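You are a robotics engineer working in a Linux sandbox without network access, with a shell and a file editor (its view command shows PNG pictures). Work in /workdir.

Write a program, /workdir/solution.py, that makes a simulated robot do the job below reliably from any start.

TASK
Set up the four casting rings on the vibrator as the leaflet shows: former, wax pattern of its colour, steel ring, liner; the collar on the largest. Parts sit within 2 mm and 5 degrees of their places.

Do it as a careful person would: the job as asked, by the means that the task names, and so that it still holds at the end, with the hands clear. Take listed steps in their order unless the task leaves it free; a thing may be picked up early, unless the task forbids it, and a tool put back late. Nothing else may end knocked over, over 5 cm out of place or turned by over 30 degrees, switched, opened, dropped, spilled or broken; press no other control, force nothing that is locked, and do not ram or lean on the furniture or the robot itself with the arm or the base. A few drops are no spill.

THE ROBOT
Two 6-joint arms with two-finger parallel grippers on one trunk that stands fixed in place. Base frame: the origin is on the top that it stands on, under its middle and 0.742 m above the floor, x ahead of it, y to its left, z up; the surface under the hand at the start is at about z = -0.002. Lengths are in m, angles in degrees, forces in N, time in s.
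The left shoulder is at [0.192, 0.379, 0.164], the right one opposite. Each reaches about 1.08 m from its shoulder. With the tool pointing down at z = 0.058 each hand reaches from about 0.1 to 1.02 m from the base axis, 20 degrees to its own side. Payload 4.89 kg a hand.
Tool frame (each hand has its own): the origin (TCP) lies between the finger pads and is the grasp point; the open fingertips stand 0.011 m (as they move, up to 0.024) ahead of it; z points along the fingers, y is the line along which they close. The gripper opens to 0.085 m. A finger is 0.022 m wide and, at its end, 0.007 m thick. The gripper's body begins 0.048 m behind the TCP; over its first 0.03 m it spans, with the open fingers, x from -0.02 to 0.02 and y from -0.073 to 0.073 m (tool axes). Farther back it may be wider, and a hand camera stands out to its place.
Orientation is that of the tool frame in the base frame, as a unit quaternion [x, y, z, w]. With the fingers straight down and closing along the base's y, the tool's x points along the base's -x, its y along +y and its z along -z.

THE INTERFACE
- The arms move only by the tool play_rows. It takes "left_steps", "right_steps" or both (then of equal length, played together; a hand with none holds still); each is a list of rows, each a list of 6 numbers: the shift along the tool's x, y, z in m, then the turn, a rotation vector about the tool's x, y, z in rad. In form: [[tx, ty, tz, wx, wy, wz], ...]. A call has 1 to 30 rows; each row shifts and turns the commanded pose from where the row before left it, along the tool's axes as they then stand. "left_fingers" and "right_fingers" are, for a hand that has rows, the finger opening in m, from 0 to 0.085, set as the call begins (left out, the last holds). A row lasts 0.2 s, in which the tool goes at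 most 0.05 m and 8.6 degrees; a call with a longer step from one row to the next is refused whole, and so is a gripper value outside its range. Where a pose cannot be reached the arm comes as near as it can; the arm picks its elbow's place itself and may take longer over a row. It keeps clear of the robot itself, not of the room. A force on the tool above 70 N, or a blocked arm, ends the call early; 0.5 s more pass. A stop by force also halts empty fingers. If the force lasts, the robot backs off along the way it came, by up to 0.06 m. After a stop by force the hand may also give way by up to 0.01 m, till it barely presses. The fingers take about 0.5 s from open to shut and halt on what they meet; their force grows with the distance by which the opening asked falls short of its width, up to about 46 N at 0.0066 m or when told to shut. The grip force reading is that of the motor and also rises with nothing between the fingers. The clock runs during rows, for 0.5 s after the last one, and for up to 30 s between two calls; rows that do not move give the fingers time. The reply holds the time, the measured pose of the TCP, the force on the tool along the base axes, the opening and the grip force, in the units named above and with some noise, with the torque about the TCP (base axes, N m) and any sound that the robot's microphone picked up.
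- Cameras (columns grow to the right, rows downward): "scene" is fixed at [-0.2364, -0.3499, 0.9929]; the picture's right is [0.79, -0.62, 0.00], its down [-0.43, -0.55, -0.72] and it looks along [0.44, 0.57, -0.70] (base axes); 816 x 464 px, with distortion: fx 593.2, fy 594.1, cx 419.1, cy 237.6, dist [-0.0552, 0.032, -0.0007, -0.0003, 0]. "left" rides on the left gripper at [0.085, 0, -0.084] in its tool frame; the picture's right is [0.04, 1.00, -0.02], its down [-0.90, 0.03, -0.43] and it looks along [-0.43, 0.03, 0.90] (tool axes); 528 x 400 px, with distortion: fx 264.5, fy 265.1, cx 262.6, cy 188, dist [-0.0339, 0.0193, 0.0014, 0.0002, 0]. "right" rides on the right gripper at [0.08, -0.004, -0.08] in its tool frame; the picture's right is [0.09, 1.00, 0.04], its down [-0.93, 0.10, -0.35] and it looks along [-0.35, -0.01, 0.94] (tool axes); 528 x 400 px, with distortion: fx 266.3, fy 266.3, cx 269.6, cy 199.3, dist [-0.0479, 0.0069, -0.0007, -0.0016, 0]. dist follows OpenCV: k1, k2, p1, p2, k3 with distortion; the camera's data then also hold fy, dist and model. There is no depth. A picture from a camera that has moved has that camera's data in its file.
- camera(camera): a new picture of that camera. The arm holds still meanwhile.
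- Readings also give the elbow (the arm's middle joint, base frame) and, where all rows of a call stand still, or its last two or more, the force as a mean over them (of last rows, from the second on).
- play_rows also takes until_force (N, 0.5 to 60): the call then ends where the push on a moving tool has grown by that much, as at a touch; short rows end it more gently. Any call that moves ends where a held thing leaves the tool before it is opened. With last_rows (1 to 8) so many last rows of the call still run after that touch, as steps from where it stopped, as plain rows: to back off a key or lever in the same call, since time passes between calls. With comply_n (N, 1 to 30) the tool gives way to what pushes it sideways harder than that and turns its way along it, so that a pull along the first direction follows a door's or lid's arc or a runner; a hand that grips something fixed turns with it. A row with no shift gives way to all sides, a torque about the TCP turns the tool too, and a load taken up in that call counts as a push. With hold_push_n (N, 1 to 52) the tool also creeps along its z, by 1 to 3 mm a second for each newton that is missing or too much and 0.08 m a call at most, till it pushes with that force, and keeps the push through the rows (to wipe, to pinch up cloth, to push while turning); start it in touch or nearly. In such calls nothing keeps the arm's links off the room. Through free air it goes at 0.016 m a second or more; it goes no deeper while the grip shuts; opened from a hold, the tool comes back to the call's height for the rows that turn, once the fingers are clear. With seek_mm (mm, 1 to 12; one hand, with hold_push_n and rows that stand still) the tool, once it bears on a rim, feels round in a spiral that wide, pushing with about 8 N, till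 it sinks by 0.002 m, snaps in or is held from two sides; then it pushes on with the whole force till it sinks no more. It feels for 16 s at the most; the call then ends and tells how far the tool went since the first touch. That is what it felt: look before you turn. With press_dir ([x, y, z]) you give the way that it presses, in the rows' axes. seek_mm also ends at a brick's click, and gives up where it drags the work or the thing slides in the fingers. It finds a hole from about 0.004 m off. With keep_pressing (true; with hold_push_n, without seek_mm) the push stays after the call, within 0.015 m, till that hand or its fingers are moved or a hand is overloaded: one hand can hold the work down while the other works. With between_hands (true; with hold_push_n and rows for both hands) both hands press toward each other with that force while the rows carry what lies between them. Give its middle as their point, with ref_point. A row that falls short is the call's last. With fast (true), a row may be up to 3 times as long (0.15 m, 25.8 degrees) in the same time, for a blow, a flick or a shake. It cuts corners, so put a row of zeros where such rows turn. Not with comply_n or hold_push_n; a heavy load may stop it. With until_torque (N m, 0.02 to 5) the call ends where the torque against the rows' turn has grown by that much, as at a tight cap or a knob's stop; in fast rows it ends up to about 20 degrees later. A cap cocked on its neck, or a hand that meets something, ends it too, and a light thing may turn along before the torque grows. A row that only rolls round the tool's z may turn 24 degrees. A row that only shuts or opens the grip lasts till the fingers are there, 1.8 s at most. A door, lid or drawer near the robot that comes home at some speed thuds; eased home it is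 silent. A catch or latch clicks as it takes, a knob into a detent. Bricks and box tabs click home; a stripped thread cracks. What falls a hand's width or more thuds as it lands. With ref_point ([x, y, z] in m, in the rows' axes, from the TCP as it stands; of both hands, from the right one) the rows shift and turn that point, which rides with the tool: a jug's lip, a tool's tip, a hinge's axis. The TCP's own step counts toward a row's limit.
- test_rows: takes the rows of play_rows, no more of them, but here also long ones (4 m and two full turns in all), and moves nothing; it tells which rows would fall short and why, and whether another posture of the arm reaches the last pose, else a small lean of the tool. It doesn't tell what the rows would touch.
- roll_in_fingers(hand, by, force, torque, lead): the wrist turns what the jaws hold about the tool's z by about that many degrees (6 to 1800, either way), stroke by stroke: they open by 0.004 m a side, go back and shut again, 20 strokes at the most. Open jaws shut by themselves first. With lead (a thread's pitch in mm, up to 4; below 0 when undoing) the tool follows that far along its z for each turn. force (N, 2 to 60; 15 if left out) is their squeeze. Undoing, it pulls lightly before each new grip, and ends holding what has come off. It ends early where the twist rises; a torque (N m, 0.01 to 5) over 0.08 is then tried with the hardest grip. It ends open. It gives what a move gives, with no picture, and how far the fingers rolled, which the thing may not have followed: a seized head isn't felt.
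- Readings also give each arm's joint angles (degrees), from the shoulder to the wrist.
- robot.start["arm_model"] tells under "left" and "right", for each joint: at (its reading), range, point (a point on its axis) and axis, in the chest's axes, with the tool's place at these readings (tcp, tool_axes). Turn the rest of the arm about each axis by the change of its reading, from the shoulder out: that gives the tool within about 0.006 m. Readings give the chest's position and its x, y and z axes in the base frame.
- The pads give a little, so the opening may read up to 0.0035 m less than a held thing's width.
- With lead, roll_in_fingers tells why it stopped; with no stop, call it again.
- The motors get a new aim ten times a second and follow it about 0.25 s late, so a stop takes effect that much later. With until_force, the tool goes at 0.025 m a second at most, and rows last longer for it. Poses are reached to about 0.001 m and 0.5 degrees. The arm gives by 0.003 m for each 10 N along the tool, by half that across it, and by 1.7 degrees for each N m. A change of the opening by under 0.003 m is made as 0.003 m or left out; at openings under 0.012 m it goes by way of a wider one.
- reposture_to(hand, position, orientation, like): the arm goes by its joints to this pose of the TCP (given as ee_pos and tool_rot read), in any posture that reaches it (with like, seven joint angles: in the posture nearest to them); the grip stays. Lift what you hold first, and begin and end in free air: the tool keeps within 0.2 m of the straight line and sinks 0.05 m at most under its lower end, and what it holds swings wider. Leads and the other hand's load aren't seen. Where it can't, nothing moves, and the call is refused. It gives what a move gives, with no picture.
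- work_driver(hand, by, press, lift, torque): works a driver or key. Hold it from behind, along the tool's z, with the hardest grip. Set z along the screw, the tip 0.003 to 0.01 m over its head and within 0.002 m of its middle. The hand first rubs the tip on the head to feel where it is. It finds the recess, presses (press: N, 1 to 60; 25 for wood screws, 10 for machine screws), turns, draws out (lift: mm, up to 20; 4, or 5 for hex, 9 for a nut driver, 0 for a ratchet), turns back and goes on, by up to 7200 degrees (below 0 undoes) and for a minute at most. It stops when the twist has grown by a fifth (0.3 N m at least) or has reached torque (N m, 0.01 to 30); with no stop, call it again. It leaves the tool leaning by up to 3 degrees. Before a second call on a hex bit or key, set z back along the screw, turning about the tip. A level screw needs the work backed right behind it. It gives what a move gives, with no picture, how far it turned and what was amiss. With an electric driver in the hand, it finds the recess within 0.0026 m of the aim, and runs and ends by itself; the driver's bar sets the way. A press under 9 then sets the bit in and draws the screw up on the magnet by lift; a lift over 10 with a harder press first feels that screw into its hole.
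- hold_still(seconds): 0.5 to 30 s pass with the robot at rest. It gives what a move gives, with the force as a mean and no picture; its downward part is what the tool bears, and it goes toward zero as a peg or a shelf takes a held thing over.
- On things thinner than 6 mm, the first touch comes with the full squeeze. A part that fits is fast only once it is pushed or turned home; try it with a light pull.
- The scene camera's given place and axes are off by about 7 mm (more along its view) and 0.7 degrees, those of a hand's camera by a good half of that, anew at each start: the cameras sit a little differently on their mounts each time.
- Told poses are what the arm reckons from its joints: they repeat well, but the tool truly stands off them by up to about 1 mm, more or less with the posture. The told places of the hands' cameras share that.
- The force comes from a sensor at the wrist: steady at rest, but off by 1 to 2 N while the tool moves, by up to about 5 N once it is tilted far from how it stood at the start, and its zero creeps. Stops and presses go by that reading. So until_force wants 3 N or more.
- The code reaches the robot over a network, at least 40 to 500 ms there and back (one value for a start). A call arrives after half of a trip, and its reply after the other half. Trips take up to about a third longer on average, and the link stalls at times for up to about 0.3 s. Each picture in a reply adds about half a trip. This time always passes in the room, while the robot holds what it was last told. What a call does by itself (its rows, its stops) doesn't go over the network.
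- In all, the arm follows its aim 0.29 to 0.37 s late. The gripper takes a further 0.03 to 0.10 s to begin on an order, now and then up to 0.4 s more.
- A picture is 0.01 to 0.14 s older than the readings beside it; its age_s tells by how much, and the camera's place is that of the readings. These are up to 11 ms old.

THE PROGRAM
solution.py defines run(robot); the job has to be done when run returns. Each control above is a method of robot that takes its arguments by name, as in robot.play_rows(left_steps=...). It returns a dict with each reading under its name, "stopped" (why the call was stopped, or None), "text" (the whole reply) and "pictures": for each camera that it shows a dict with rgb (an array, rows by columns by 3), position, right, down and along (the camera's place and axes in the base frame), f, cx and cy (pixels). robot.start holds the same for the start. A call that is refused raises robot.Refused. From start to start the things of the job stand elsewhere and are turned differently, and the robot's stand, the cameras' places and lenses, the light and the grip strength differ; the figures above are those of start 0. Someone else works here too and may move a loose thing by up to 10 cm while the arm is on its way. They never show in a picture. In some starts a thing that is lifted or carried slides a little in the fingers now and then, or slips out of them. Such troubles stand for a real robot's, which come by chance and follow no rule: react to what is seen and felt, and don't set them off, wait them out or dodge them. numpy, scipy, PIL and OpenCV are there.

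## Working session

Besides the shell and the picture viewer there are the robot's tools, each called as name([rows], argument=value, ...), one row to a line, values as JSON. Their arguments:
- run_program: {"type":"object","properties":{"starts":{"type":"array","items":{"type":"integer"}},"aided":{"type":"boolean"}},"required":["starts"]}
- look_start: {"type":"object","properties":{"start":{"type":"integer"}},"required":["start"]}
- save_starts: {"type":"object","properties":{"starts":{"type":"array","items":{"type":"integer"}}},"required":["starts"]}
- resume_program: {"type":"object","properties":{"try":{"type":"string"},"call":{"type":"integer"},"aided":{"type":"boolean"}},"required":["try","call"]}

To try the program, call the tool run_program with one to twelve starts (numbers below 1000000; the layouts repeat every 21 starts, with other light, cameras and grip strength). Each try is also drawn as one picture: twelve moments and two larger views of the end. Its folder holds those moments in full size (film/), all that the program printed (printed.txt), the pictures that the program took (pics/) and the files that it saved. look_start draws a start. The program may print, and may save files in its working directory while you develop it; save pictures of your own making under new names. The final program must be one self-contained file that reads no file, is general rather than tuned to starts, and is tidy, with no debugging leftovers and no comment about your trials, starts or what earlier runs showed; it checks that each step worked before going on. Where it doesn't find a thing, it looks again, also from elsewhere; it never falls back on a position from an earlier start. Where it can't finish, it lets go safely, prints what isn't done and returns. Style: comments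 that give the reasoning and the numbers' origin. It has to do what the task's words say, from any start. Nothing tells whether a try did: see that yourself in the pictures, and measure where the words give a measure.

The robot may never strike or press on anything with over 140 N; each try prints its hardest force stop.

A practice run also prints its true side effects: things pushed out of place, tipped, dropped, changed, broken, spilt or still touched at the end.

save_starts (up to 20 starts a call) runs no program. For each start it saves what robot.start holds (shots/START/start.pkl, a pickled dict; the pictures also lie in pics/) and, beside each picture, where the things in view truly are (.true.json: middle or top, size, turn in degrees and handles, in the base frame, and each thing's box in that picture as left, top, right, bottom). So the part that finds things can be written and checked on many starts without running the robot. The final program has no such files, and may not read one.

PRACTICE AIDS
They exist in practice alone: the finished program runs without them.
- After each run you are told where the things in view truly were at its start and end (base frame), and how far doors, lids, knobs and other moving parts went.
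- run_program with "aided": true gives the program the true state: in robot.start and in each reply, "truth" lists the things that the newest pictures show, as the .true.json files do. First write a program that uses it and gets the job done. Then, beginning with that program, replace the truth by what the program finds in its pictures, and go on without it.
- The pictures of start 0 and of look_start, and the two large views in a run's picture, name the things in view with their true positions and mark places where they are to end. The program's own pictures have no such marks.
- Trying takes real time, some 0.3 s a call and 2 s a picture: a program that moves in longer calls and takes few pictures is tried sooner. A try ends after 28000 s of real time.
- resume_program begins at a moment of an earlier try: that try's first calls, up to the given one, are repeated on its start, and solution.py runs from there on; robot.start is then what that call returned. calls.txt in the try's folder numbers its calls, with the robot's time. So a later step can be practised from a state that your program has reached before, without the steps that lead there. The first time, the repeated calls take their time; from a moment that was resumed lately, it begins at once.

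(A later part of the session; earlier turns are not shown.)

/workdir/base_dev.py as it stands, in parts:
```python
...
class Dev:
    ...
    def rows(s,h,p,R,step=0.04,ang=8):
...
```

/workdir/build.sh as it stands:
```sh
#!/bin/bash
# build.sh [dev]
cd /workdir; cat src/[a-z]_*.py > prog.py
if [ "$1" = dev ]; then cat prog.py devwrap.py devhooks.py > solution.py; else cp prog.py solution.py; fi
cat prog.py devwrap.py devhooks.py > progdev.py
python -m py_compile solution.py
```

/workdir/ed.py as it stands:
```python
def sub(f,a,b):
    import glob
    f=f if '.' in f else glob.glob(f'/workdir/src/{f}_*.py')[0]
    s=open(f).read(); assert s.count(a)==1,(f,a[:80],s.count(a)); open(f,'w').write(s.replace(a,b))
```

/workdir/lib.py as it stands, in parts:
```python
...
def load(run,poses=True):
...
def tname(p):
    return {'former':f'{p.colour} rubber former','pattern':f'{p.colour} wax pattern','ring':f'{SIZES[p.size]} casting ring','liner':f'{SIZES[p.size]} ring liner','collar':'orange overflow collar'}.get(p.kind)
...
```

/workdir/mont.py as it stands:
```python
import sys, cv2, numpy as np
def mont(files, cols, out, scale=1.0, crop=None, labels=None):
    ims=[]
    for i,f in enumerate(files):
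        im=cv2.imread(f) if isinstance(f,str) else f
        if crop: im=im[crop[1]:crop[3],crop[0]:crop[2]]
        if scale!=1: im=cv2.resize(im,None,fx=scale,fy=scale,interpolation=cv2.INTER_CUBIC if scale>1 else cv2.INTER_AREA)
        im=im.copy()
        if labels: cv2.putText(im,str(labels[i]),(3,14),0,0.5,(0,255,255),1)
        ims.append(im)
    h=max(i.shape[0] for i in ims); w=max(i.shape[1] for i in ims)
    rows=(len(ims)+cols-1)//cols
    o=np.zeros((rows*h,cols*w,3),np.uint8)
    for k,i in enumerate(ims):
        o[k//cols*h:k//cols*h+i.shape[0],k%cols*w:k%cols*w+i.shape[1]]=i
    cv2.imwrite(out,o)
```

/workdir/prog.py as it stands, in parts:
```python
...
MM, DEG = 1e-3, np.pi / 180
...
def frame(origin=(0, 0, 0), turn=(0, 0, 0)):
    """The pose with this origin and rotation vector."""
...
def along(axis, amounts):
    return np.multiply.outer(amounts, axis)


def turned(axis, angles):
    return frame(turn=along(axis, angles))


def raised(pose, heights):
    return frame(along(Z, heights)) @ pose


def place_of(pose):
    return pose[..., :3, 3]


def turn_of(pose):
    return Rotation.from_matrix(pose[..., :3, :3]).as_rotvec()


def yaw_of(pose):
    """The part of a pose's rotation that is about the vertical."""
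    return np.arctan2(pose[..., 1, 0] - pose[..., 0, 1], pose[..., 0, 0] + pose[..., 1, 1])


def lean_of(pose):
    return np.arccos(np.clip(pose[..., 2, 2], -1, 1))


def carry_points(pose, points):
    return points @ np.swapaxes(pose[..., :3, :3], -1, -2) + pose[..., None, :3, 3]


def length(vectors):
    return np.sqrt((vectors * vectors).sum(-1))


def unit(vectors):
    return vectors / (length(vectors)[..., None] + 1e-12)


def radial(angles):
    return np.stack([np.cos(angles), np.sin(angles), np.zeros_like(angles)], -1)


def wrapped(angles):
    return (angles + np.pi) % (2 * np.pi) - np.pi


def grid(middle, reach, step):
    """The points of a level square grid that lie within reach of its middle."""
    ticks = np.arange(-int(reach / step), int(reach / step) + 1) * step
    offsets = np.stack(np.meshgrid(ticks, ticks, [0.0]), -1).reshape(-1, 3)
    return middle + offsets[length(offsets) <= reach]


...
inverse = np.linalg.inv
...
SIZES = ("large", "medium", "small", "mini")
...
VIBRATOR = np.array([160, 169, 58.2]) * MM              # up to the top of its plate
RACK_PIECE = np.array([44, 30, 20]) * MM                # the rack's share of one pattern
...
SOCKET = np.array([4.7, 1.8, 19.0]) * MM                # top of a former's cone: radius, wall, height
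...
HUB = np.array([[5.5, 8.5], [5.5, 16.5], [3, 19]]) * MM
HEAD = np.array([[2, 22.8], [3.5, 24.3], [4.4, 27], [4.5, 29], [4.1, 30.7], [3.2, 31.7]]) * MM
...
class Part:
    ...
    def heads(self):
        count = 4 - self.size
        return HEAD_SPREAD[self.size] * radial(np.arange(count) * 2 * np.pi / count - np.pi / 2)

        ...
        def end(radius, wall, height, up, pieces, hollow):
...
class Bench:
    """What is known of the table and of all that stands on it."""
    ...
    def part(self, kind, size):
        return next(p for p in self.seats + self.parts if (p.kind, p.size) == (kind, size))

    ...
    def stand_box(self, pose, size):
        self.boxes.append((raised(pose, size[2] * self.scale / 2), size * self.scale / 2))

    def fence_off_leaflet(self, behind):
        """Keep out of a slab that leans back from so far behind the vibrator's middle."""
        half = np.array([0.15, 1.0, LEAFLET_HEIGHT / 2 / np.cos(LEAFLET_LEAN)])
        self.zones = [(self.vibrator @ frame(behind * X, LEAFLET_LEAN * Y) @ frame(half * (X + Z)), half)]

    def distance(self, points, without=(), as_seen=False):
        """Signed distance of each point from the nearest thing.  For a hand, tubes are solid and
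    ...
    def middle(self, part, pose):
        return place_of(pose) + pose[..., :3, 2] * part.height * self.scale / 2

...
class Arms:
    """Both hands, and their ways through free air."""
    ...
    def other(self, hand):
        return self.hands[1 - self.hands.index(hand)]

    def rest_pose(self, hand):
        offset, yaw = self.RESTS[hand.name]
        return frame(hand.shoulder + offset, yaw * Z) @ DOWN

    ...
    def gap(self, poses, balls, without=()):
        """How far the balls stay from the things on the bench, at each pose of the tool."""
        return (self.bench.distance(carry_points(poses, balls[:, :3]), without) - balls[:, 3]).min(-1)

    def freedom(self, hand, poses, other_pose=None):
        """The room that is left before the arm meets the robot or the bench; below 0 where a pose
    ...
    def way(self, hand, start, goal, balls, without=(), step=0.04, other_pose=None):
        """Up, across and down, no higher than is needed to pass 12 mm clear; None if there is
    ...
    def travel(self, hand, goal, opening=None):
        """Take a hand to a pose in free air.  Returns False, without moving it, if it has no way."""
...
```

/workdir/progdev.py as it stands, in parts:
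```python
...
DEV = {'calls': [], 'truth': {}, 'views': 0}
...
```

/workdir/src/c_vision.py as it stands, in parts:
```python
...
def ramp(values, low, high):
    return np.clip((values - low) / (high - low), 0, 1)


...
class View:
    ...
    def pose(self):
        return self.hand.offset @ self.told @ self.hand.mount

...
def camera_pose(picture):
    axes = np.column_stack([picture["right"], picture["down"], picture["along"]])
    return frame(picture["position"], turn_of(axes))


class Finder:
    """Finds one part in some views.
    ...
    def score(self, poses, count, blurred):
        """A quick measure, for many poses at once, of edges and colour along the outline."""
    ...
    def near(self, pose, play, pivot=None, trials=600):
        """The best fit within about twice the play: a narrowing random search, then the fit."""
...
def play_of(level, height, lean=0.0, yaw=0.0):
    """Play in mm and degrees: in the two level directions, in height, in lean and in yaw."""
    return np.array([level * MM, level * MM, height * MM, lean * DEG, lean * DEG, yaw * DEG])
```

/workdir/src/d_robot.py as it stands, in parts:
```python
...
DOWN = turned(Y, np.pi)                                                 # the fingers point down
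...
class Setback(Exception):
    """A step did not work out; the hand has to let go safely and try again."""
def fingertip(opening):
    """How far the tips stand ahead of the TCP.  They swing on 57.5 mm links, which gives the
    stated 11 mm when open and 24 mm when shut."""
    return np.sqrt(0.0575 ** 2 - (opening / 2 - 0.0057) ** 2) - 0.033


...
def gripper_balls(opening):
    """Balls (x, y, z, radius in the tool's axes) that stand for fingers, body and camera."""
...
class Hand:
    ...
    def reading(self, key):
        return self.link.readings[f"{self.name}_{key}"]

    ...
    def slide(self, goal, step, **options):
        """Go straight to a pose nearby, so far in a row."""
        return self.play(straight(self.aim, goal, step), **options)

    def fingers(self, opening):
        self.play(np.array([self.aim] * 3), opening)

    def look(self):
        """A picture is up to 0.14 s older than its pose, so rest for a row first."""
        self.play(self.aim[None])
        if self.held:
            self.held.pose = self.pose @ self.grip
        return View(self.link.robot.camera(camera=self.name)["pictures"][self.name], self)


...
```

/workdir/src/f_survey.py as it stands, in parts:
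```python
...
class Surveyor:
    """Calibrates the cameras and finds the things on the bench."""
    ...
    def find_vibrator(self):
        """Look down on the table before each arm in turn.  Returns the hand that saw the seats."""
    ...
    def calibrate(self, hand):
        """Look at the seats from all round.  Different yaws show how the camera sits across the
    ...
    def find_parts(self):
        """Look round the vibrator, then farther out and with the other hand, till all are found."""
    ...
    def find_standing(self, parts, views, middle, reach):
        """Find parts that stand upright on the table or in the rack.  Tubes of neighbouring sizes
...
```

View /workdir/tmp/a.png

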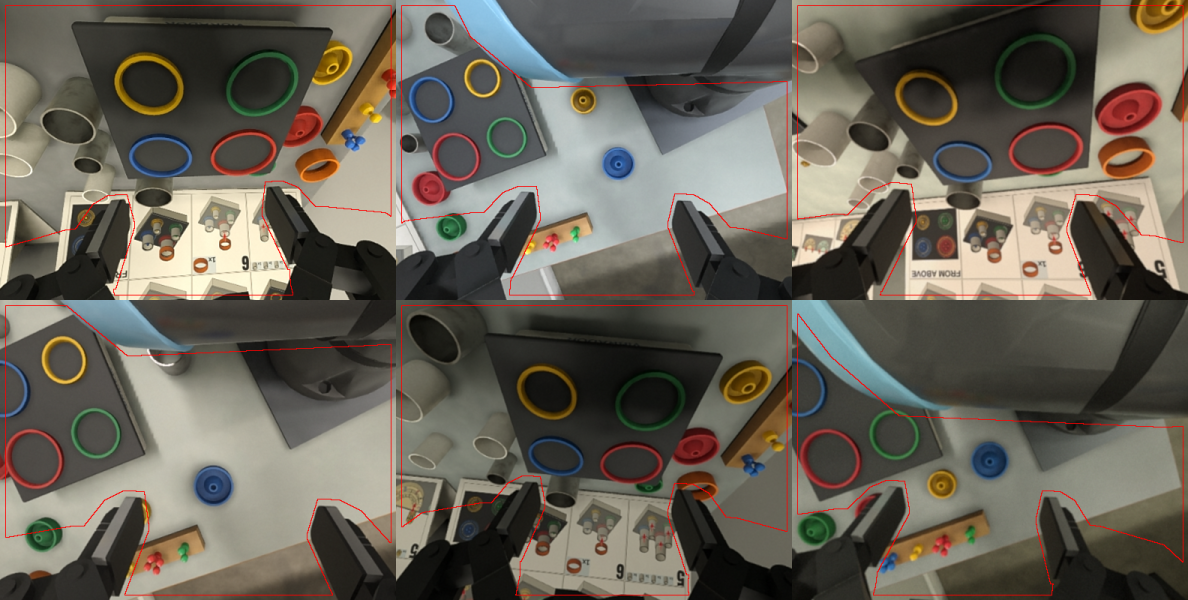

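```bash
cd /workdir && python - <<'EOF'
from ed import sub
sub('c','''# Hue and half the width of its range, in degrees, in a picture whose greys have been made grey.
HUES = {"red": (354, 18), "orange": (22, 14), "yellow": (45, 16), "green": (143, 35),
        "blue": (216, 28)}''','''# Hue and half its range in degrees, and saturation, in a picture whose greys have been made grey.
# Orange and yellow are kept narrow, since the wooden rack lies between them.
HUES = {"red": (358, 16, 0.55), "orange": (22, 11, 0.58), "yellow": (47, 13, 0.6),
        "green": (138, 40, 0.36), "blue": (218, 25, 0.46)}''')
sub('c','middle, half = HUES[colour]','middle, half, usual = HUES[colour]')
sub('c','ramp(depth, 0.25, 0.45)','ramp(depth / usual, 0.4, 0.75)')
sub('c','ramp(depth, 0.6, 0.35)','ramp(depth, 0.5, 0.25)')
sub('c','ramp(depth, 0.5, 0.3) *','ramp(depth, 0.4, 0.2) *')
sub('b','[40.1, 42.1, 0]','[40.17, 42.17, 0]')
sub('b','[160, 169, 58.2]','[160, 169, 58.5]')
sub('b','[4.7, 1.8, 19.0]','[5.3, 1.8, 19.0]')
sub('b','3.15, 4.8)','3.15, 4.9)')
sub('b','''        self.pose = None                                        # None''','''        self.chamfer = {"seat": 1.4, "former": 1.8}.get(kind, 0) * MM    # height of that at its foot
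        self.pose = None                                        # None''')
sub('b','end(self.radius, self.wall, 0, -1,','end(self.radius, self.wall, self.chamfer, -1,')
sub('d','links = ((27, 14, 6, 18), (40, 20, 2, 36), (95, 20, -10, 50))','links = ((30, 12, 6, 16), (45, 20, 2, 33), (95, 20, -10, 40))')
EOF
bash build.sh dev; cat > t4.py <<'EOF'
from lib import *
am=Finder.among
for st in sys.argv[1:]:
    D,b,arms,view=load(f'012_start{st}',False); V=[view(k) for k in range(8,15)]; good=[];bad=[]
    def among(s,*a):
        r=am(s,*a); t=D['truth'].get(tname(s.part)); ok=[t is None or length(place_of(x.pose)[:2]-t['centre'][:2])<.003 for x in r]
        good.append((round(max([x.match for x,o in zip(r,ok) if o]+[0]),2),s.part.name)); bad.append((round(max([x.match for x,o in zip(r,ok) if not o]+[0]),2),s.part.name)); return r
    Finder.among=among; t0=time.time()
    Surveyor(arms).find_standing(b.parts,V,place_of(b.vibrator),.34)
    print(st,round(time.time()-t0),sorted(good)[:3],'| false',sorted(bad)[-2:])
EOF
export OMP_NUM_THREADS=1 OPENBLAS_NUM_THREADS=1; (python t4.py 1 2 3 4 5 & python t4.py 6 8 10 11 13; wait)
```

```text
6 13 [(0.62, 'large red pattern'), (0.76, 'medium blue pattern'), (0.76, 'small green pattern')] | false [(0.55, 'small steel ring'), (0.57, 'medium steel ring')]
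8 16 [(0.73, 'large red pattern'), (0.77, 'mini white liner'), (0.79, 'small green pattern')] | false [(0.51, 'medium blue pattern'), (0.6, 'medium steel ring')]
10 18 [(0.58, 'large red pattern'), (0.71, 'small steel ring'), (0.72, 'small green pattern')] | false [(0.45, 'medium steel ring'), (0.49, 'large orange collar')]
11 14 [(0.74, 'large red pattern'), (0.79, 'small green former'), (0.82, 'mini yellow pattern')] | false [(0.59, 'medium steel ring'), (0.59, 'mini steel ring')]
13 14 [(0.64, 'large red pattern'), (0.7, 'mini yellow pattern'), (0.77, 'medium blue former')] | false [(0.53, 'mini yellow pattern'), (0.59, 'medium steel ring')]
1 16 [(0.64, 'large red pattern'), (0.75, 'small green pattern'), (0.79, 'medium blue pattern')] | false [(0.51, 'mini steel ring'), (0.55, 'medium steel ring')]
2 15 [(0, 'medium blue pattern'), (0, 'small green pattern'), (0.72, 'large red pattern')] | false [(0.68, 'mini yellow pattern'), (0.83, 'medium blue pattern')]
3 17 [(0.77, 'large red pattern'), (0.79, 'small green pattern'), (0.8, 'medium white liner')] | false [(0.54, 'mini yellow pattern'), (0.59, 'medium steel ring')]
4 15 [(0.72, 'small steel ring'), (0.74, 'large red pattern'), (0.75, 'small green pattern')] | false [(0.58, 'medium steel ring'), (0.6, 'mini yellow pattern')]
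5 15 [(0.63, 'large red pattern'), (0.65, 'medium blue pattern'), (0.68, 'small green pattern')] | false [(0.5, 'small steel ring'), (0.56, 'medium steel ring')]
```

```bash
cd /workdir && cat > t2.py <<'EOF'
from lib import *
ims=[]
D,b,arms,view=load(f'012_start2'); V=[view(k) for k in range(8,15)]
for p in b.parts[4:8]:
    t=D['truth'][tname(p)]; pose=frame([*t['centre'][:2],t['foot_top_z'][0]],yaw_of(b.vibrator)*Z)
    F=Finder(b,p,V); s=F.near(pose,play_of(1,.5,0,5)); print(p.name,t['centre'],t['yaw'],s.match,(place_of(s.pose)-place_of(pose))*1000,F.score(s.pose[None],12,True),F.score(s.pose[None],30,True))
    r=F.among(frame(grid(place_of(b.vibrator)+.012*Z,.34,.003),yaw_of(b.vibrator)*Z),play_of(1.5,.5,0,20),3)
    print([((place_of(x.pose)*1000).round(1),round(x.match,2),F.score(x.pose[None],30,True)) for x in r])
EOF
python t2.py
```

```text
mini yellow pattern [0.371, 0.552, 0.021] -95.0 0.8095847053247521 [0.23 1.37 0.83] [0.65] [0.65]
[(array([371.1, 553.5,   6.1]), 0.81, array([0.65])), (array([316. , 504.5,   5. ]), 0.64, array([0.52])), (array([306.9, 494.7,   4.6]), 0.49, array([0.39]))]
small green pattern [0.289, 0.559, 0.021] -95.0 0.7666057400622968 [0.29 0.82 0.62] [0.49] [0.44]
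[(array([499.5, 437.6,   5. ]), 0.38, array([0.37])), (array([263.7,  66.9,   4.7]), 0.35, array([0.27])), (array([498.5, 428.9,   4.8]), 0.34, array([0.35]))]
medium blue pattern [0.412, 0.547, 0.021] -95.0 0.8278245672059772 [0.15 2.99 0.77] [0.58] [0.57]
[(array([412.2, 550. ,   5.7]), 0.83, array([0.57])), (array([200.6, 443.2,   4.8]), 0.34, array([0.34])), (array([186.6, 438.7,   5.3]), 0.24, array([0.28]))]
large red pattern [0.33, 0.556, 0.021] -95.0 0.7240312847357647 [0.24 0.55 0.75] [0.51] [0.5]
[(array([330.2, 556.5,   5.8]), 0.72, array([0.5])), (array([408. , 483.9,   5.2]), 0.36, array([0.34])), (array([602.5, 151.3,   5. ]), 0.33, array([0.35]))]
```

```bash
cd /workdir && python - <<'EOF'
from ed import sub
sub('c','''        poses = poses[np.argsort(-self.score(poses, 12, blurred=True))[:600]]
        poses = poses[np.argsort(-self.score(poses, 30, blurred=True))]
        sightings = []
        while len(poses) and len(sightings) < wanted:
            sightings.append(self.near(poses[0], play, trials=100))
            poses = poses[length(place_of(poses) - place_of(poses[0])) > 12 * MM]
''','''        poses = poses[np.argsort(-self.score(poses, 12, blurred=True))]
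        # Only the best of each small cell goes on, or one large patch of colour takes all places.
        cells = np.round(self.bench.middle(self.part, poses)[:, :2] / (6 * MM))
        poses = poses[np.sort(np.unique(cells, axis=0, return_index=True)[1])[:120]]
        pivots = frame(self.bench.middle(self.part, poses))[:, None]
        motions = np.random.default_rng(0).standard_normal((25, 6)) * play
        poses = nudged(poses[:, None], pivots, motions).reshape(-1, 4, 4)
        poses = poses[np.argsort(-self.score(poses, 24, blurred=True))]
        sightings = []
        while len(poses) and len(sightings) < wanted:
            sightings.append(self.near(poses[0], play, trials=150))
            middles = self.bench.middle(self.part, poses)
            poses = poses[length(middles - middles[0]) > 12 * MM]
''')
sub('c','''            motion = amounts[..., :6] * play
            return pivot @ frame(motion[..., :3], motion[..., 3:]) @ inverse(pivot) @ pose
''','''            return nudged(pose, pivot, amounts[..., :6] * play)
''')
sub('c','''            motion = amounts * play
            poses = pivot @ frame(motion[:, :3], motion[:, 3:]) @ inverse(pivot) @ pose
''','''            poses = nudged(pose, pivot, amounts * play)
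''')
sub('c','return 0.3 * tint +','return 0.2 * tint +')
sub('a','''def place_of(pose):''','''def nudged(pose, pivot, motions):
    """A pose after shifts and turns (six numbers each) in the axes of a pivot."""
    return pivot @ frame(motions[..., :3], motions[..., 3:]) @ np.linalg.inv(pivot) @ pose


def place_of(pose):''')
EOF
bash build.sh dev; python t2.py | grep -A1 green; cat > t5.py <<'EOF'
from lib import *
ims=[]
for run in sorted(glob.glob('runs/012_*')):
    D,b,arms,view=load(run[5:]); l=D['truth'].get('casting ring leaflet'); iv=inverse(b.vibrator)
    far=max(place_of(iv@p.pose)[0]+p.radius*b.scale for p in b.parts if p.pose is not None)
    if l:
        c=carry_points(iv,np.array([l['centre']]))[0]; print(run[9:],'far',round(far,3),'front',round(c[0]-l['size'][1]/2,3),'y',c[1].round(3),l['size'],round(l['yaw']+90-yaw_of(b.vibrator)/DEG,1))
        if len(ims)<3:
            pc=D['start']['pictures']['scene']; im=pc['rgb'][...,::-1].copy(); P=camera_pose(pc)
            for lean in (20,28,35):
                Q=carry_points(b.vibrator,np.array([[c[0]-l['size'][1]/2+h*np.tan(lean*DEG),c[1]+sy*l['size'][0]/2,h] for sy in(1,-1) for h in (0,l['size'][2])]))
                uv=cv2.projectPoints(carry_points(inverse(P),Q),np.zeros(3),np.zeros(3),np.array([[pc['f'],0,pc['cx']],[0,pc['fy'],pc['cy']],[0,0,1]]),np.array(pc['dist'],float))[0][:,0]
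                for q in uv: cv2.circle(im,tuple(q.round().astype(int).tolist()),2,(0,0,255),-1)
            u=uv.mean(0).astype(int); ims.append(im[max(u[1]-170,0):u[1]+170,max(u[0]-170,0):u[0]+170])
mont(ims,3,'tmp/a.png')
EOF
python t5.py
```

```text
small green pattern [0.289, 0.559, 0.021] -95.0 0.7666177355613613 [0.3  0.82 0.63] [0.41] [0.37]
[(array([289.3, 559.9,   5.5]), 0.77, array([0.37])), (array([499.8, 437.9,   4.1]), 0.35, array([0.28])), (array([294.2,  87.8,   5.3]), 0.35, array([0.21]))]
start2 far 0.181 front 0.2 y -0.035 [0.449, 0.206, 0.284] -0.4
start8 far 0.162 front 0.191 y -0.053 [0.429, 0.197, 0.271] -0.5
```

View /workdir/tmp/a.png

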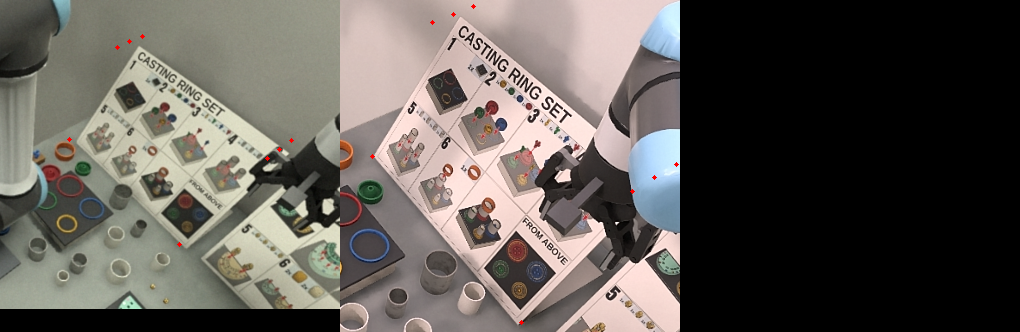

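```bash
cd /workdir && cat > src/g_plan.py <<'EOF'

# ---------------------------------------------------------------------------- choosing a grip

# A hold: the yaws of the tool round the part that it allows, how far the jaws' middle is off the
# part's axis at each, the width between the pads, the height at which they touch the part, how
# far the fingertips reach past that, and a cost that ranks it.
Hold = namedtuple("Hold", "spins offsets width height past cost")
Plan = namedtuple("Plan", "hand hold grip yaw")         # yaw: of the part, once it is in its place

SPARE = 8 * MM                                          # the jaws open this much wider than a part


def holds_of(part, scale):
    spins = np.arange(24) * 15 * DEG
    if part.kind == "collar":
        # Too limp to be squeezed across, so it is taken by its wall; with the wall's curve over
        # a 22 mm pad, that is 7 mm thick.
        return [Hold(spins, side * 25.8 * MM * scale, 7 * MM, (part.height - 6 * MM) * scale, 6 * MM * scale, 0)
                for side in (-1, 1)]
    if part.kind != "pattern":
        # Only the top 10 mm of a former stand out of its seat, and a liner has to be let go as
        # high over its place as it is gripped deep; so these two are gripped short.
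        depth = {"former": 4.4 * scale, "liner": 5, "ring": 9}[part.kind] * MM
        return [Hold(spins, 0.0, 2 * part.radius * scale, part.height * scale - depth, depth, 0)]
    # A pattern is steadiest where a pad lies along the hub or on two heads at once.
    by_heads = {0: [(spins[3::6], 0), (spins[::6], 2)], 1: [(spins[::4], 0)], 2: [(spins[::12], 2)], 3: []}
    by_hub = {0: [], 1: [], 2: [spins[6::12]], 3: [spins]}
    holds = [Hold(some, 0.0, 2 * HUB[0, 0] * scale, 14 * MM * scale, 3.3 * MM, 0) for some in by_hub[part.size]]
    for some, cost in by_heads[part.size]:
        across = radial(some + np.pi / 2) @ part.heads().T * scale
        holds.append(Hold(some, (across.max(1) + across.min(1)) / 2, np.ptp(across[0]) + 8.85 * MM * scale,
                          28 * MM * scale, 11 * MM, cost))
    return holds


class Planner:
    """Ranks the ways to take a part from where it is to its place."""

    # Leaning about the closing line keeps the pads flat on the part, and moves the wrist by up to
    # 0.15 m: out to the far side of the bench, or away from the arm's own foot.
    TILTS = np.array([0, -8, 8, -16, 16, -24, 24, -34, 34]) * DEG

    def __init__(self, arms):
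        self.arms, self.bench = arms, arms.bench

    def _cost(self, hand, poses, balls, without):
        """How cramped it is to come straight down to each pose; infinite where that cannot be."""
        column = raised(poses, np.array([0, 0.012, 0.025, 0.045])[:, None, None])
        gaps = (self.bench.distance(carry_points(column, balls[:, :3]), without) - balls[:, 3]).min(0)
        room = self.arms.freedom(hand, raised(poses, np.array([0, 0.05, 0.1])[:, None, None])).min(0)
        cost = np.exp(-np.maximum(gaps, 0) / (3 * MM)).sum(-1) + 3 * np.exp(-np.maximum(room, 0) / 0.015)
        return np.where((gaps.min(-1) > 0.8 * MM) & (room > 0), cost, np.inf)

    def plans(self, part, home):
        support, offers = self.bench.support(part), []
        for hand, hold in itertools.product(self.arms.hands, holds_of(part, self.bench.scale)):
            if not hand.calibrated:
                continue
            tools = (turned(Z, hold.spins) @ frame(along(Y, hold.offsets) + hold.height * Z) @ DOWN
                     @ turned(Y, self.TILTS[:, None]) @ frame((hold.past - fingertip(hold.width)) * Z))
            balls = gripper_balls(hold.width + SPARE)
            picking = self._cost(hand, part.pose @ tools, balls, [part])
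            placing = self._cost(hand, home @ tools, balls, [part, support])
            turns = wrapped(hold.spins - hold.spins[:, None])
            turning = 0.4 * np.abs(wrapped(turns + yaw_of(home) - yaw_of(part.pose)))
            if part.kind == "pattern":                  # its heads are to stand as in the leaflet
                alike = (np.abs(wrapped(turns * len(part.heads()))) < DEG) | (len(part.heads()) == 1)
                turning = np.where(alike, 6.0 * (np.abs(turns) > DEG), np.inf)
            costs = (picking[:, :, None] + placing[:, None] + turning + hold.cost
                     + np.abs(self.TILTS)[:, None, None] / (8 * DEG) + 0.7 * self.arms.resting(hand))
            for tilt, pick, place in zip(*np.unravel_index(np.argsort(costs, None)[:60], costs.shape)):
                plan = Plan(hand, hold, inverse(tools[tilt, pick]), yaw_of(home) + turns[pick, place])
                offers.append((costs[tilt, pick, place], plan))
        for cost, plan in sorted(offers, key=lambda offer: offer[0]):
            if np.isfinite(cost) and self._has_way(part, plan, home):
                yield plan

    def _has_way(self, part, plan, home):
        start = raised(part.pose @ inverse(plan.grip), 0.015)
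        goal = raised(frame(place_of(home), plan.yaw * Z) @ inverse(plan.grip), self.bench.overhead(part))
        balls = self.arms.balls(plan.hold.width, part, plan.grip)
        return self.arms.way(plan.hand, start, goal, balls, [part]) is not None

EOF
cat > src/h_job.py <<'EOF'

# ------------------------------------------------------------------------------- the assembly

# How far under a part's width the jaws are asked at first, with each further try and at the
# most, in mm, and the grip force in N that is enough.  Rubber gives about 0.8 N a millimetre.
# Wax would be crushed by the 20 N that the jaws give from 1 mm under, so they creep up on it.
SQUEEZE = {"former": (6, 1.5, 9, 3.5), "pattern": (0.2, 0.13, 0.86, 1.2), "ring": (2.5, 1, 3.5, 10),
           "liner": (2, 1, 3, 8), "collar": (1.2, 0.3, 2.7, 5)}
TOUCH = 5                                               # N; the force reading errs by up to 2
GOOD_MATCH = 0.5


class Transfer:
    """One attempt to take one part to its place."""

    def __init__(self, arms, part, plan):
        self.arms, self.bench, self.part = arms, arms.bench, part
        self.plan, self.hand, self.hold = plan, plan.hand, plan.hold
        # A liner has 0.3 mm of play in its ring and a peg about as little; the others over 1 mm.
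        self.fine = (0.15 if part.kind in ("liner", "pattern") else 0.35) * MM
        self.origin = None

    def home(self):
        return frame(place_of(self.bench.home(self.part)), self.plan.yaw * Z)

    def go(self, goal):
        if not self.arms.travel(self.hand, goal):
            raise Setback("there is no free way")

    def peek(self, above, opening=None):
        """Look at what is under a pose.  If there is room, the hand stands back for it, so that
        the camera looks nearly straight down and past whatever is held."""
        back = -unit(above[:3, 0] * (X + Y))
        for away, higher in ((0.05, 0), (0.05, 0.03), (0.03, 0.03), (0, 0.07), (0, 0.03), (0, 0)):
            goal = frame(away * back + higher * Z) @ above
            balls = self.arms.balls(opening or self.hand.opening, self.hand.held, self.hand.grip)
            if (self.arms.gap(goal, balls, [self.hand.held]) > 10 * MM
                    and self.arms.travel(self.hand, goal, opening)):
                return self.hand.look()
        raise Setback("there is no free way")

    def ease(self, goal, step=0.005):
        """A move on which nothing should be met."""
        stopped = self.hand.slide(goal, step, until_force=2 * TOUCH)
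        if stopped:
            raise Setback(stopped)

    def settle(self, goal, point):
        """Correct the pose till a point that rides with the tool is level where it should be."""
        for _ in range(6):
            miss = carry_points(self.hand.pose, point[None]) - carry_points(goal, point[None])
            if length(miss[0, :2]) < self.fine:
                break
            self.ease(frame(-0.6 * miss[0]) @ self.hand.aim)

    def pick(self):
        part, hand, grip = self.part, self.hand, self.plan.grip
        view = self.peek(raised(part.pose @ inverse(grip), 0.06 if part.height < 0.04 else 0.04),
                         self.hold.width + SPARE)
        play = play_of(2, 0.2, 0, 4 * (part.kind == "pattern" and len(part.heads()) > 1))
        sighting = Finder(self.bench, part, [view]).near(part.pose, play)
        if sighting.match < GOOD_MATCH:
            raise Setback("it is not where it was seen")
        part.pose = self.origin = sighting.pose
        goal = part.pose @ inverse(grip)
        self.go(raised(goal, place_of(hand.aim)[2] - place_of(goal)[2]))
        self.ease(goal)
        self.settle(goal, np.zeros(3))
        self.close()
        # The jaws centre the part between them; along the pads it stays where it was.
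        hand.held, hand.grip = part, inverse(hand.pose) @ part.pose
        hand.grip[1, 3] = grip[1, 3]
        self.ease(raised(hand.aim, 0.015), 0.003)

    def close(self):
        hand, width = self.hand, self.hold.width
        first, more, most, enough = SQUEEZE[self.part.kind]
        for squeeze in np.arange(first, most + 1e-6, more) * MM:
            # The jaws make no step under 3 mm, and from that near they also arrive gently.
            hand.fingers(width - squeeze + 3.3 * MM)
            hand.fingers(width - squeeze)
            if hand.reading("grasp_force") >= enough:
                break
        if hand.reading("grasp_force") < enough / 3 or hand.opening > width + 1.5 * MM:
            raise Setback("the jaws did not close on it")

    def check_grip(self, view):
        """Measure the part in the fingers: first as if it had stayed put, then as if it had slid."""
        part, hand = self.part, self.hand
        squash = np.eye(4)
        if part.kind == "former":
            squash[:3, :3] -= (1 - hand.opening / self.hold.width) * np.outer(hand.grip[1, :3], hand.grip[1, :3])
        finder = Finder(self.bench, part, [view], squash)
        pivot = hand.pose @ frame((fingertip(self.hold.width) - self.hold.past) * Z)
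        units = np.repeat([MM, DEG], 3)
        stayed = finder.near(part.pose, units * [0.2, 0.4, 0.2, 0.7, 0.5, 0.7], pivot, trials=100)
        slid = finder.near(part.pose, units * [2.5, 0.5, 3, 1.5, 5, 2], pivot, trials=2000)
        sighting = slid if slid.match > stayed.match + 0.12 else stayed
        if sighting.match < 0.3:
            raise Setback("it is not seen in the fingers")
        part.pose, hand.grip = sighting.pose, inverse(hand.pose) @ sighting.pose

    def over(self, height):
        """The tool's pose that holds the part so high over its place."""
        return raised(self.home() @ inverse(self.hand.grip), height)

    def carry(self):
        """Bring the part near its place, and measure both from there: so close by, the errors of
        the arm and of the camera are the same for the two."""
        support = self.bench.support(self.part)
        view = self.peek(self.over(self.bench.overhead(self.part)))
        self.check_grip(view)
        sighting = Finder(self.bench, support, [view]).near(support.pose, play_of(1.5, 0.1))
        if sighting.match < 0.4:
            raise Setback(f"the {support.name} is not where it was seen")
        support.pose = sighting.pose
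        self.go(self.over(self.bench.overhead(self.part)))

    def insert(self):
        part, hand, bench = self.part, self.hand, self.bench
        mouth = STACK[part.kind].depth * bench.scale
        # Should it land on the mouth's rim, it is lifted off and tried a little to each side.
        asides = [0 * Z] + [reach * self.fine * radial(np.array(angle * 2.4))
                            for angle, reach in enumerate(np.linspace(3, 8, 12))]
        for aside in asides:
            self.ease(self.over(mouth + 6 * MM))
            self.check_grip(hand.look())
            self.ease(frame(aside) @ self.over(mouth + 2 * MM), 0.002)
            self.settle(frame(aside) @ self.over(mouth + 2 * MM), place_of(hand.grip))
            end = 0.0
            if part.kind == "liner":                    # till the fingertips are just over the ring
                tips = carry_points(self.over(0), gripper_balls(hand.opening)[:, :3])[:, 2].min()
                end = place_of(self.home())[2] + mouth + 1.5 * MM - tips
            if self.lower(end, mouth):
                return
        raise Setback("it does not go in")

    def height(self):
        return place_of(self.hand.pose @ self.hand.grip)[2] - place_of(self.home())[2]

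    def lower(self, end, mouth):
        """Go straight down till the part is that high over its place.  Returns whether it got there."""
        hand = self.hand
        # A brush with the wall on the way in stops the arm too, so go on while it still sinks.
        for _ in range(5):
            before = self.height()
            stopped = hand.slide(raised(hand.aim, end - 0.7 * MM - before), 0.002, until_force=TOUCH)
            if stopped and "force" not in stopped:
                raise Setback(stopped)
            if not stopped or self.height() > min(before, mouth) - 0.8 * MM or self.height() < end + 0.5 * MM:
                break
        if self.part.kind == "liner":
            return self.height() < end + 4 * MM
        # A lightly held part that met the rim has been pushed up in the fingers instead.
        self.check_grip(hand.look())
        return self.height() < mouth / 2

    def release(self):
        hand = self.hand
        self.part.pose = hand.pose @ hand.grip
        # A finger inside the collar needs more room, since the wall curves round it.
        hand.fingers(self.hold.width + SPARE + 6 * MM * (self.part.kind == "collar"))
        hand.held = hand.grip = None
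        self.ease(raised(hand.aim, 0.035))

    def inspect(self):
        """Two views give the part's height and lean as well as its place."""
        part, hand = self.part, self.hand
        part.pose = self.home()
        views = [hand.look(), self.peek(raised(hand.aim, 0.005))]
        play = play_of(1, 1.5, 2, 4 * (part.kind == "pattern" and len(part.heads()) > 1))
        sighting = Finder(self.bench, part, views).near(part.pose, play)
        self.seen = sighting
        part.pose = frame(place_of(sighting.pose) * (X + Y) + place_of(self.home()) * Z, self.plan.yaw * Z)
        part.placed = True

    def run(self):
        self.pick()
        self.carry()
        self.insert()
        self.release()
        self.inspect()


class Job:
    def __init__(self, robot):
        self.bench = Bench()
        self.arms = Arms(robot, self.bench)
        self.surveyor, self.planner = Surveyor(self.arms), Planner(self.arms)

    def survey(self):
        bench = self.bench
        hand = self.surveyor.find_vibrator()
        self.surveyor.calibrate(hand)
        bench.stand_box(bench.vibrator, VIBRATOR)
        self.surveyor.calibrate(self.arms.other(hand))
        self.surveyor.find_parts()
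        found = [part for part in bench.parts if part.pose is not None]
        for part in found:
            if part.kind == "pattern":
                bench.stand_box(frame(place_of(part.pose) * (X + Y) + bench.table * Z,
                                      yaw_of(bench.vibrator) * Z), RACK_PIECE)
        farthest = max(place_of(inverse(bench.vibrator) @ part.pose)[0] + part.radius for part in found)
        bench.fence_off_leaflet(min(farthest + 0.015, 0.21))

    def run(self):
        self.survey()
        for part in self.bench.parts:
            plan = next(self.planner.plans(part, self.bench.home(part)))
            self.arms.rest(self.arms.other(plan.hand))
            Transfer(self.arms, part, plan).run()

EOF
cat > src/z_run.py <<'EOF'

def run(robot):
    Job(robot).run()
EOF
python - <<'EOF'
from ed import sub
sub('b','''# What each kind of part stands on, and the height of its foot over the foot of that.
STACK = {"former": ("seat", 0.0), "pattern": ("former", 10.5 * MM), "ring": ("former", 5.8 * MM),
         "liner": ("ring", 0.0), "collar": ("ring", 46 * MM)}
''','''# What each kind of part goes on, the height of its foot over the foot of that, how deep it goes
# in, and how far over its place it is clear of the whole set (a ring has to pass the pattern).
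Joint = namedtuple("Joint", "support height depth clear")
STACK = {"former": Joint("seat", 0.0, 4.9 * MM, 5 * MM),
         "pattern": Joint("former", 10.5 * MM, 8.5 * MM, 9 * MM),
         "ring": Joint("former", 5.6 * MM, 9.2 * MM, 37 * MM),
         "liner": Joint("ring", 0.0, 54 * MM, 54 * MM),
         "collar": Joint("ring", 46 * MM, 8 * MM, 8 * MM)}
''')
sub('b','''    def part(self, kind, size):
        return next(p for p in self.seats + self.parts if (p.kind, p.size) == (kind, size))
''','''    def support(self, part):
        return next(other for other in self.seats + self.parts
                    if (other.kind, other.size) == (STACK[part.kind].support, part.size))

    def home(self, part):
        """A part's place: upright and central on its support, and turned as the vibrator is."""
        return frame(place_of(self.support(part).pose) + STACK[part.kind].height * self.scale * Z,
                     yaw_of(self.vibrator) * Z)

    def mouth(self, part):
        """How high over its place a part first meets its support."""
        top = SOCKET[2] if part.kind == "pattern" else self.support(part).height
        return (top - STACK[part.kind].height) * self.scale

    def overhead(self, part):
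        """How high over its place it passes 15 mm clear; a ring also has the pattern to pass."""
        pattern = (STACK["pattern"].height + HEAD[-1, 1] - STACK["ring"].height) * self.scale
        return (pattern if part.kind == "ring" else self.mouth(part)) + 15 * MM
''')
sub('b','''# What each kind of part goes on, the height of its foot over the foot of that, how deep it goes
# in, and how far over its place it is clear of the whole set (a ring has to pass the pattern).
Joint = namedtuple("Joint", "support height depth clear")
STACK = {"former": Joint("seat", 0.0, 4.9 * MM, 5 * MM),
         "pattern": Joint("former", 10.5 * MM, 8.5 * MM, 9 * MM),
         "ring": Joint("former", 5.6 * MM, 9.2 * MM, 37 * MM),
         "liner": Joint("ring", 0.0, 54 * MM, 54 * MM),
         "collar": Joint("ring", 46 * MM, 8 * MM, 8 * MM)}
''','''# What each kind of part goes on, and the height of its foot over the foot of that.
Joint = namedtuple("Joint", "support height")
STACK = {"former": Joint("seat", 0.0), "pattern": Joint("former", 10.5 * MM),
         "ring": Joint("former", 5.6 * MM), "liner": Joint("ring", 0.0), "collar": Joint("ring", 46 * MM)}
''')
sub('h','STACK[part.kind].depth * bench.scale','bench.mouth(part)')
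sub('e','''    def rest(self, hand):
        goal = self.rest_pose(hand)
        if length(place_of(hand.pose) - place_of(goal)) > 0.02 and not self.travel(hand, goal):''','''    def resting(self, hand):
        return length(place_of(hand.pose) - place_of(self.rest_pose(hand))) < 0.02

    def rest(self, hand):
        if not self.resting(hand) and not self.travel(hand, self.rest_pose(hand)):''')
sub('f','((0.16, 7),)','((0.16, 7), (0.27, 9))')
sub('d','''        if np.abs(rows).max() > 1e-6:
            # The joints stick by up to 0.5 mm, so that making good a whole miss overshoots.
''','''        if length(rows[:, :3]).sum() > 0.01:
            # Half of a miss is taken for an error of the aim; the rest is the joints sticking.
''')
EOF
cat > devhooks.py <<'EOF'
def _tname(p):
    return {'former':f'{p.colour} rubber former','pattern':f'{p.colour} wax pattern','ring':f'{SIZES[p.size]} casting ring','liner':f'{SIZES[p.size]} ring liner','collar':'orange overflow collar'}.get(p.kind)
def _d(a, b):
    m = inverse(a) @ b; return f'{(place_of(m)*1000).round(1)}{(turn_of(m)/DEG).round(1)}'
def _truth(p, pose):
    t = DEV['truth'].get(_tname(p))
    if not t or len(DEV['calls']) - t['call'] > 0: return ''
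    c = DEV['bench'].middle(p, pose)
    return f" T{((np.array([*t['centre'][:2], t['foot_top_z'][0]]) - [*c[:2], pose[2,3]])*1000).round(1)} tilt {t['tilt']} yaw {t['yaw']+90}"
def _hook(cls, name):
    def deco(f):
        old = getattr(cls, name); setattr(cls, name, lambda s, *a, **k: f(old, s, *a, **k))
    return deco
@_hook(Job, 'survey')
def _(old, s):
    DEV['bench'] = s.bench; DEV['quiet'] = True
    try: old(s)
    finally: DEV['hands'] = {h.name: (h.mount, h.offset) for h in s.arms.hands}; DEV['quiet'] = False
    DEV['first'] = {p.name: p.pose for p in s.bench.parts + s.bench.seats}
    print('scale', round(s.bench.scale, 4), 'table', round(s.bench.table, 4), 'yaw', round(yaw_of(s.bench.vibrator)/DEG, 1), 'missing', [p.name for p in s.bench.parts if p.pose is None])
@_hook(Transfer, 'run')
def _(old, s):
    t = s.part.pose @ inverse(s.plan.grip)
    print(f"== {s.part.name} {s.hand.name} w {s.hold.width*1000:.1f} tilt {180-lean_of(s.plan.grip)/DEG:.0f} yaw {yaw_of(t@DOWN)/DEG:.0f}->{yaw_of(s.home()@inverse(s.plan.grip)@DOWN)/DEG:.0f} call {len(DEV['calls'])} t {s.hand.link.readings['time']}")
    return old(s)
@_hook(Transfer, 'close')
def _(old, s):
    try: old(s)
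    finally: print(f"  close under {(s.hold.width-s.hand.asked)*1000:.2f} read {(s.hand.opening-s.hold.width)*1000:.1f} F {s.hand.reading('grasp_force')}")
@_hook(Transfer, 'settle')
def _(old, s, goal, point):
    n = len(DEV['calls']); old(s, goal, point)
    print('  settle', len(DEV['calls']) - n, ((carry_points(s.hand.pose, point[None]) - carry_points(goal, point[None]))[0]*1000).round(2))
@_hook(Transfer, 'lower')
def _(old, s, end, mouth):
    n = len(DEV['calls']); r = old(s, end, mouth)
    print(f"  lower {r} height {s.height()*1000:.1f} end {end*1000:.1f} mouth {mouth*1000:.1f} stops", [(o[s.hand.name+'_ee_pos'][2], o[s.hand.name+'_force']) for c, k, o in DEV['calls'][n:] if o.get('stopped')])
    return r
@_hook(Finder, 'near')
def _(old, s, pose, play, pivot=None, **k):
    r = old(s, pose, play, pivot, **k)
    if not DEV.get('quiet', True):
        f = frame(place_of(pose)) if pivot is None else pivot
        print(f"  {'see ' if pivot is None else 'held'} v{DEV['views']-1} {s.part.kind} m {r.match:.2f} {_d(f, r.pose @ inverse(pose) @ f)}{_truth(s.part, r.pose)}")
        DEV.setdefault('fits', []).append(dict(view=DEV['views']-1, n=len(s.views), part=s.part.name, pose=pose, play=play, pivot=pivot, shape=s.shape, got=r.pose, match=r.match, poses={p.name: p.pose for p in s.bench.parts + s.bench.seats}, boxes=list(s.bench.boxes)))
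    return r
EOF
bash build.sh dev; cat > t6.py <<'EOF'
from lib import *
for st in sys.argv[1:]:
    D,b,arms,view=load(f'012_start{st}'); t0=time.time()
    for p in b.parts:
        if p.pose is None:
            t=D['truth'][tname(p)]; p.pose=frame([*t['centre'][:2],t['foot_top_z'][0]],yaw_of(b.vibrator)*Z)
        if p.kind=='pattern': b.stand_box(frame(place_of(p.pose)*(X+Y)+b.table*Z,yaw_of(b.vibrator)*Z),RACK_PIECE)
    b.fence_off_leaflet(max(place_of(inverse(b.vibrator)@p.pose)[0]+p.radius for p in b.parts)+.015)
    P=Planner(arms); out=[]; cur=arms.hands[0]; arms.resting=lambda h:h is not cur
    for p in b.parts:
        pl=next(P.plans(p,b.home(p)),None)
        if pl: cur=pl.hand
        out.append('NONE' if pl is None else f"{pl.hand.name[0]}{180-lean_of(pl.grip)/DEG:.0f}"+(f"w{pl.hold.width*1000:.0f}y{wrapped(pl.yaw-yaw_of(b.vibrator))/DEG:.0f}" if p.kind=='pattern' else ''))
        p.pose=b.home(p); p.placed=True
    print(st,round(time.time()-t0),' '.join(out))
EOF
export OMP_NUM_THREADS=1 OPENBLAS_NUM_THREADS=1; (python t6.py 1 2 3 4 5 & python t6.py 6 8 10 11 13; wait)
```

```text
1 4 l0 l0 l16 l0 l0w12y0 l0w20y0 l0w20y0 l0w22y0 l0 r16 r0 l0 r0 l0 l0 l0 l0
2 4 l8 l0 NONE l0 l0w11y0 l0w19y0 l0w19y0 l0w21y0 l0 l0 r0 l0 r0 r0 r0 l0 l0
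3 4 l8 l0 l24 l0 l0w11y0 l0w19y0 l0w19y0 l0w21y0 l0 r16 r0 r0 r0 r0 r0 l0 l0
4 4 r8 l0 l16 l0 l0w10y0 l0w18y0 l0w17y0 l0w20y0 l0 r16 r0 l0 l0 l0 l0 l0 l0
5 4 r0 l0 NONE l0 l0w11y0 l8w19y0 l0w19y0 l0w21y0 l0 r0 r0 r0 r0 r0 r0 r0 l0
6 4 l0 l0 NONE l0 l0w11y0 l0w18y0 l0w18y0 l0w21y0 l0 r34 r0 l0 l0 l0 l0 l0 l0
8 4 l0 l0 l24 l0 l0w12y0 l0w20y0 l0w20y0 l0w22y0 l0 r0 r0 l0 l0 l0 l0 l0 l0
10 4 r0 l0 l16 l0 l0w10y0 l0w17y0 l0w17y0 l0w19y0 l0 r0 r0 l0 l0 l0 l0 l0 l0
11 4 l8 l0 NONE l0 l0w11y0 l0w19y0 l0w19y0 l0w21y0 l0 r16 r0 l0 r0 l0 l0 l0 l0
13 4 l0 l0 l8 l0 l0w10y0 l0w17y0 l0w17y0 l0w19y0 l0 l0 r0 l0 r0 l0 l0 l0 l0
```

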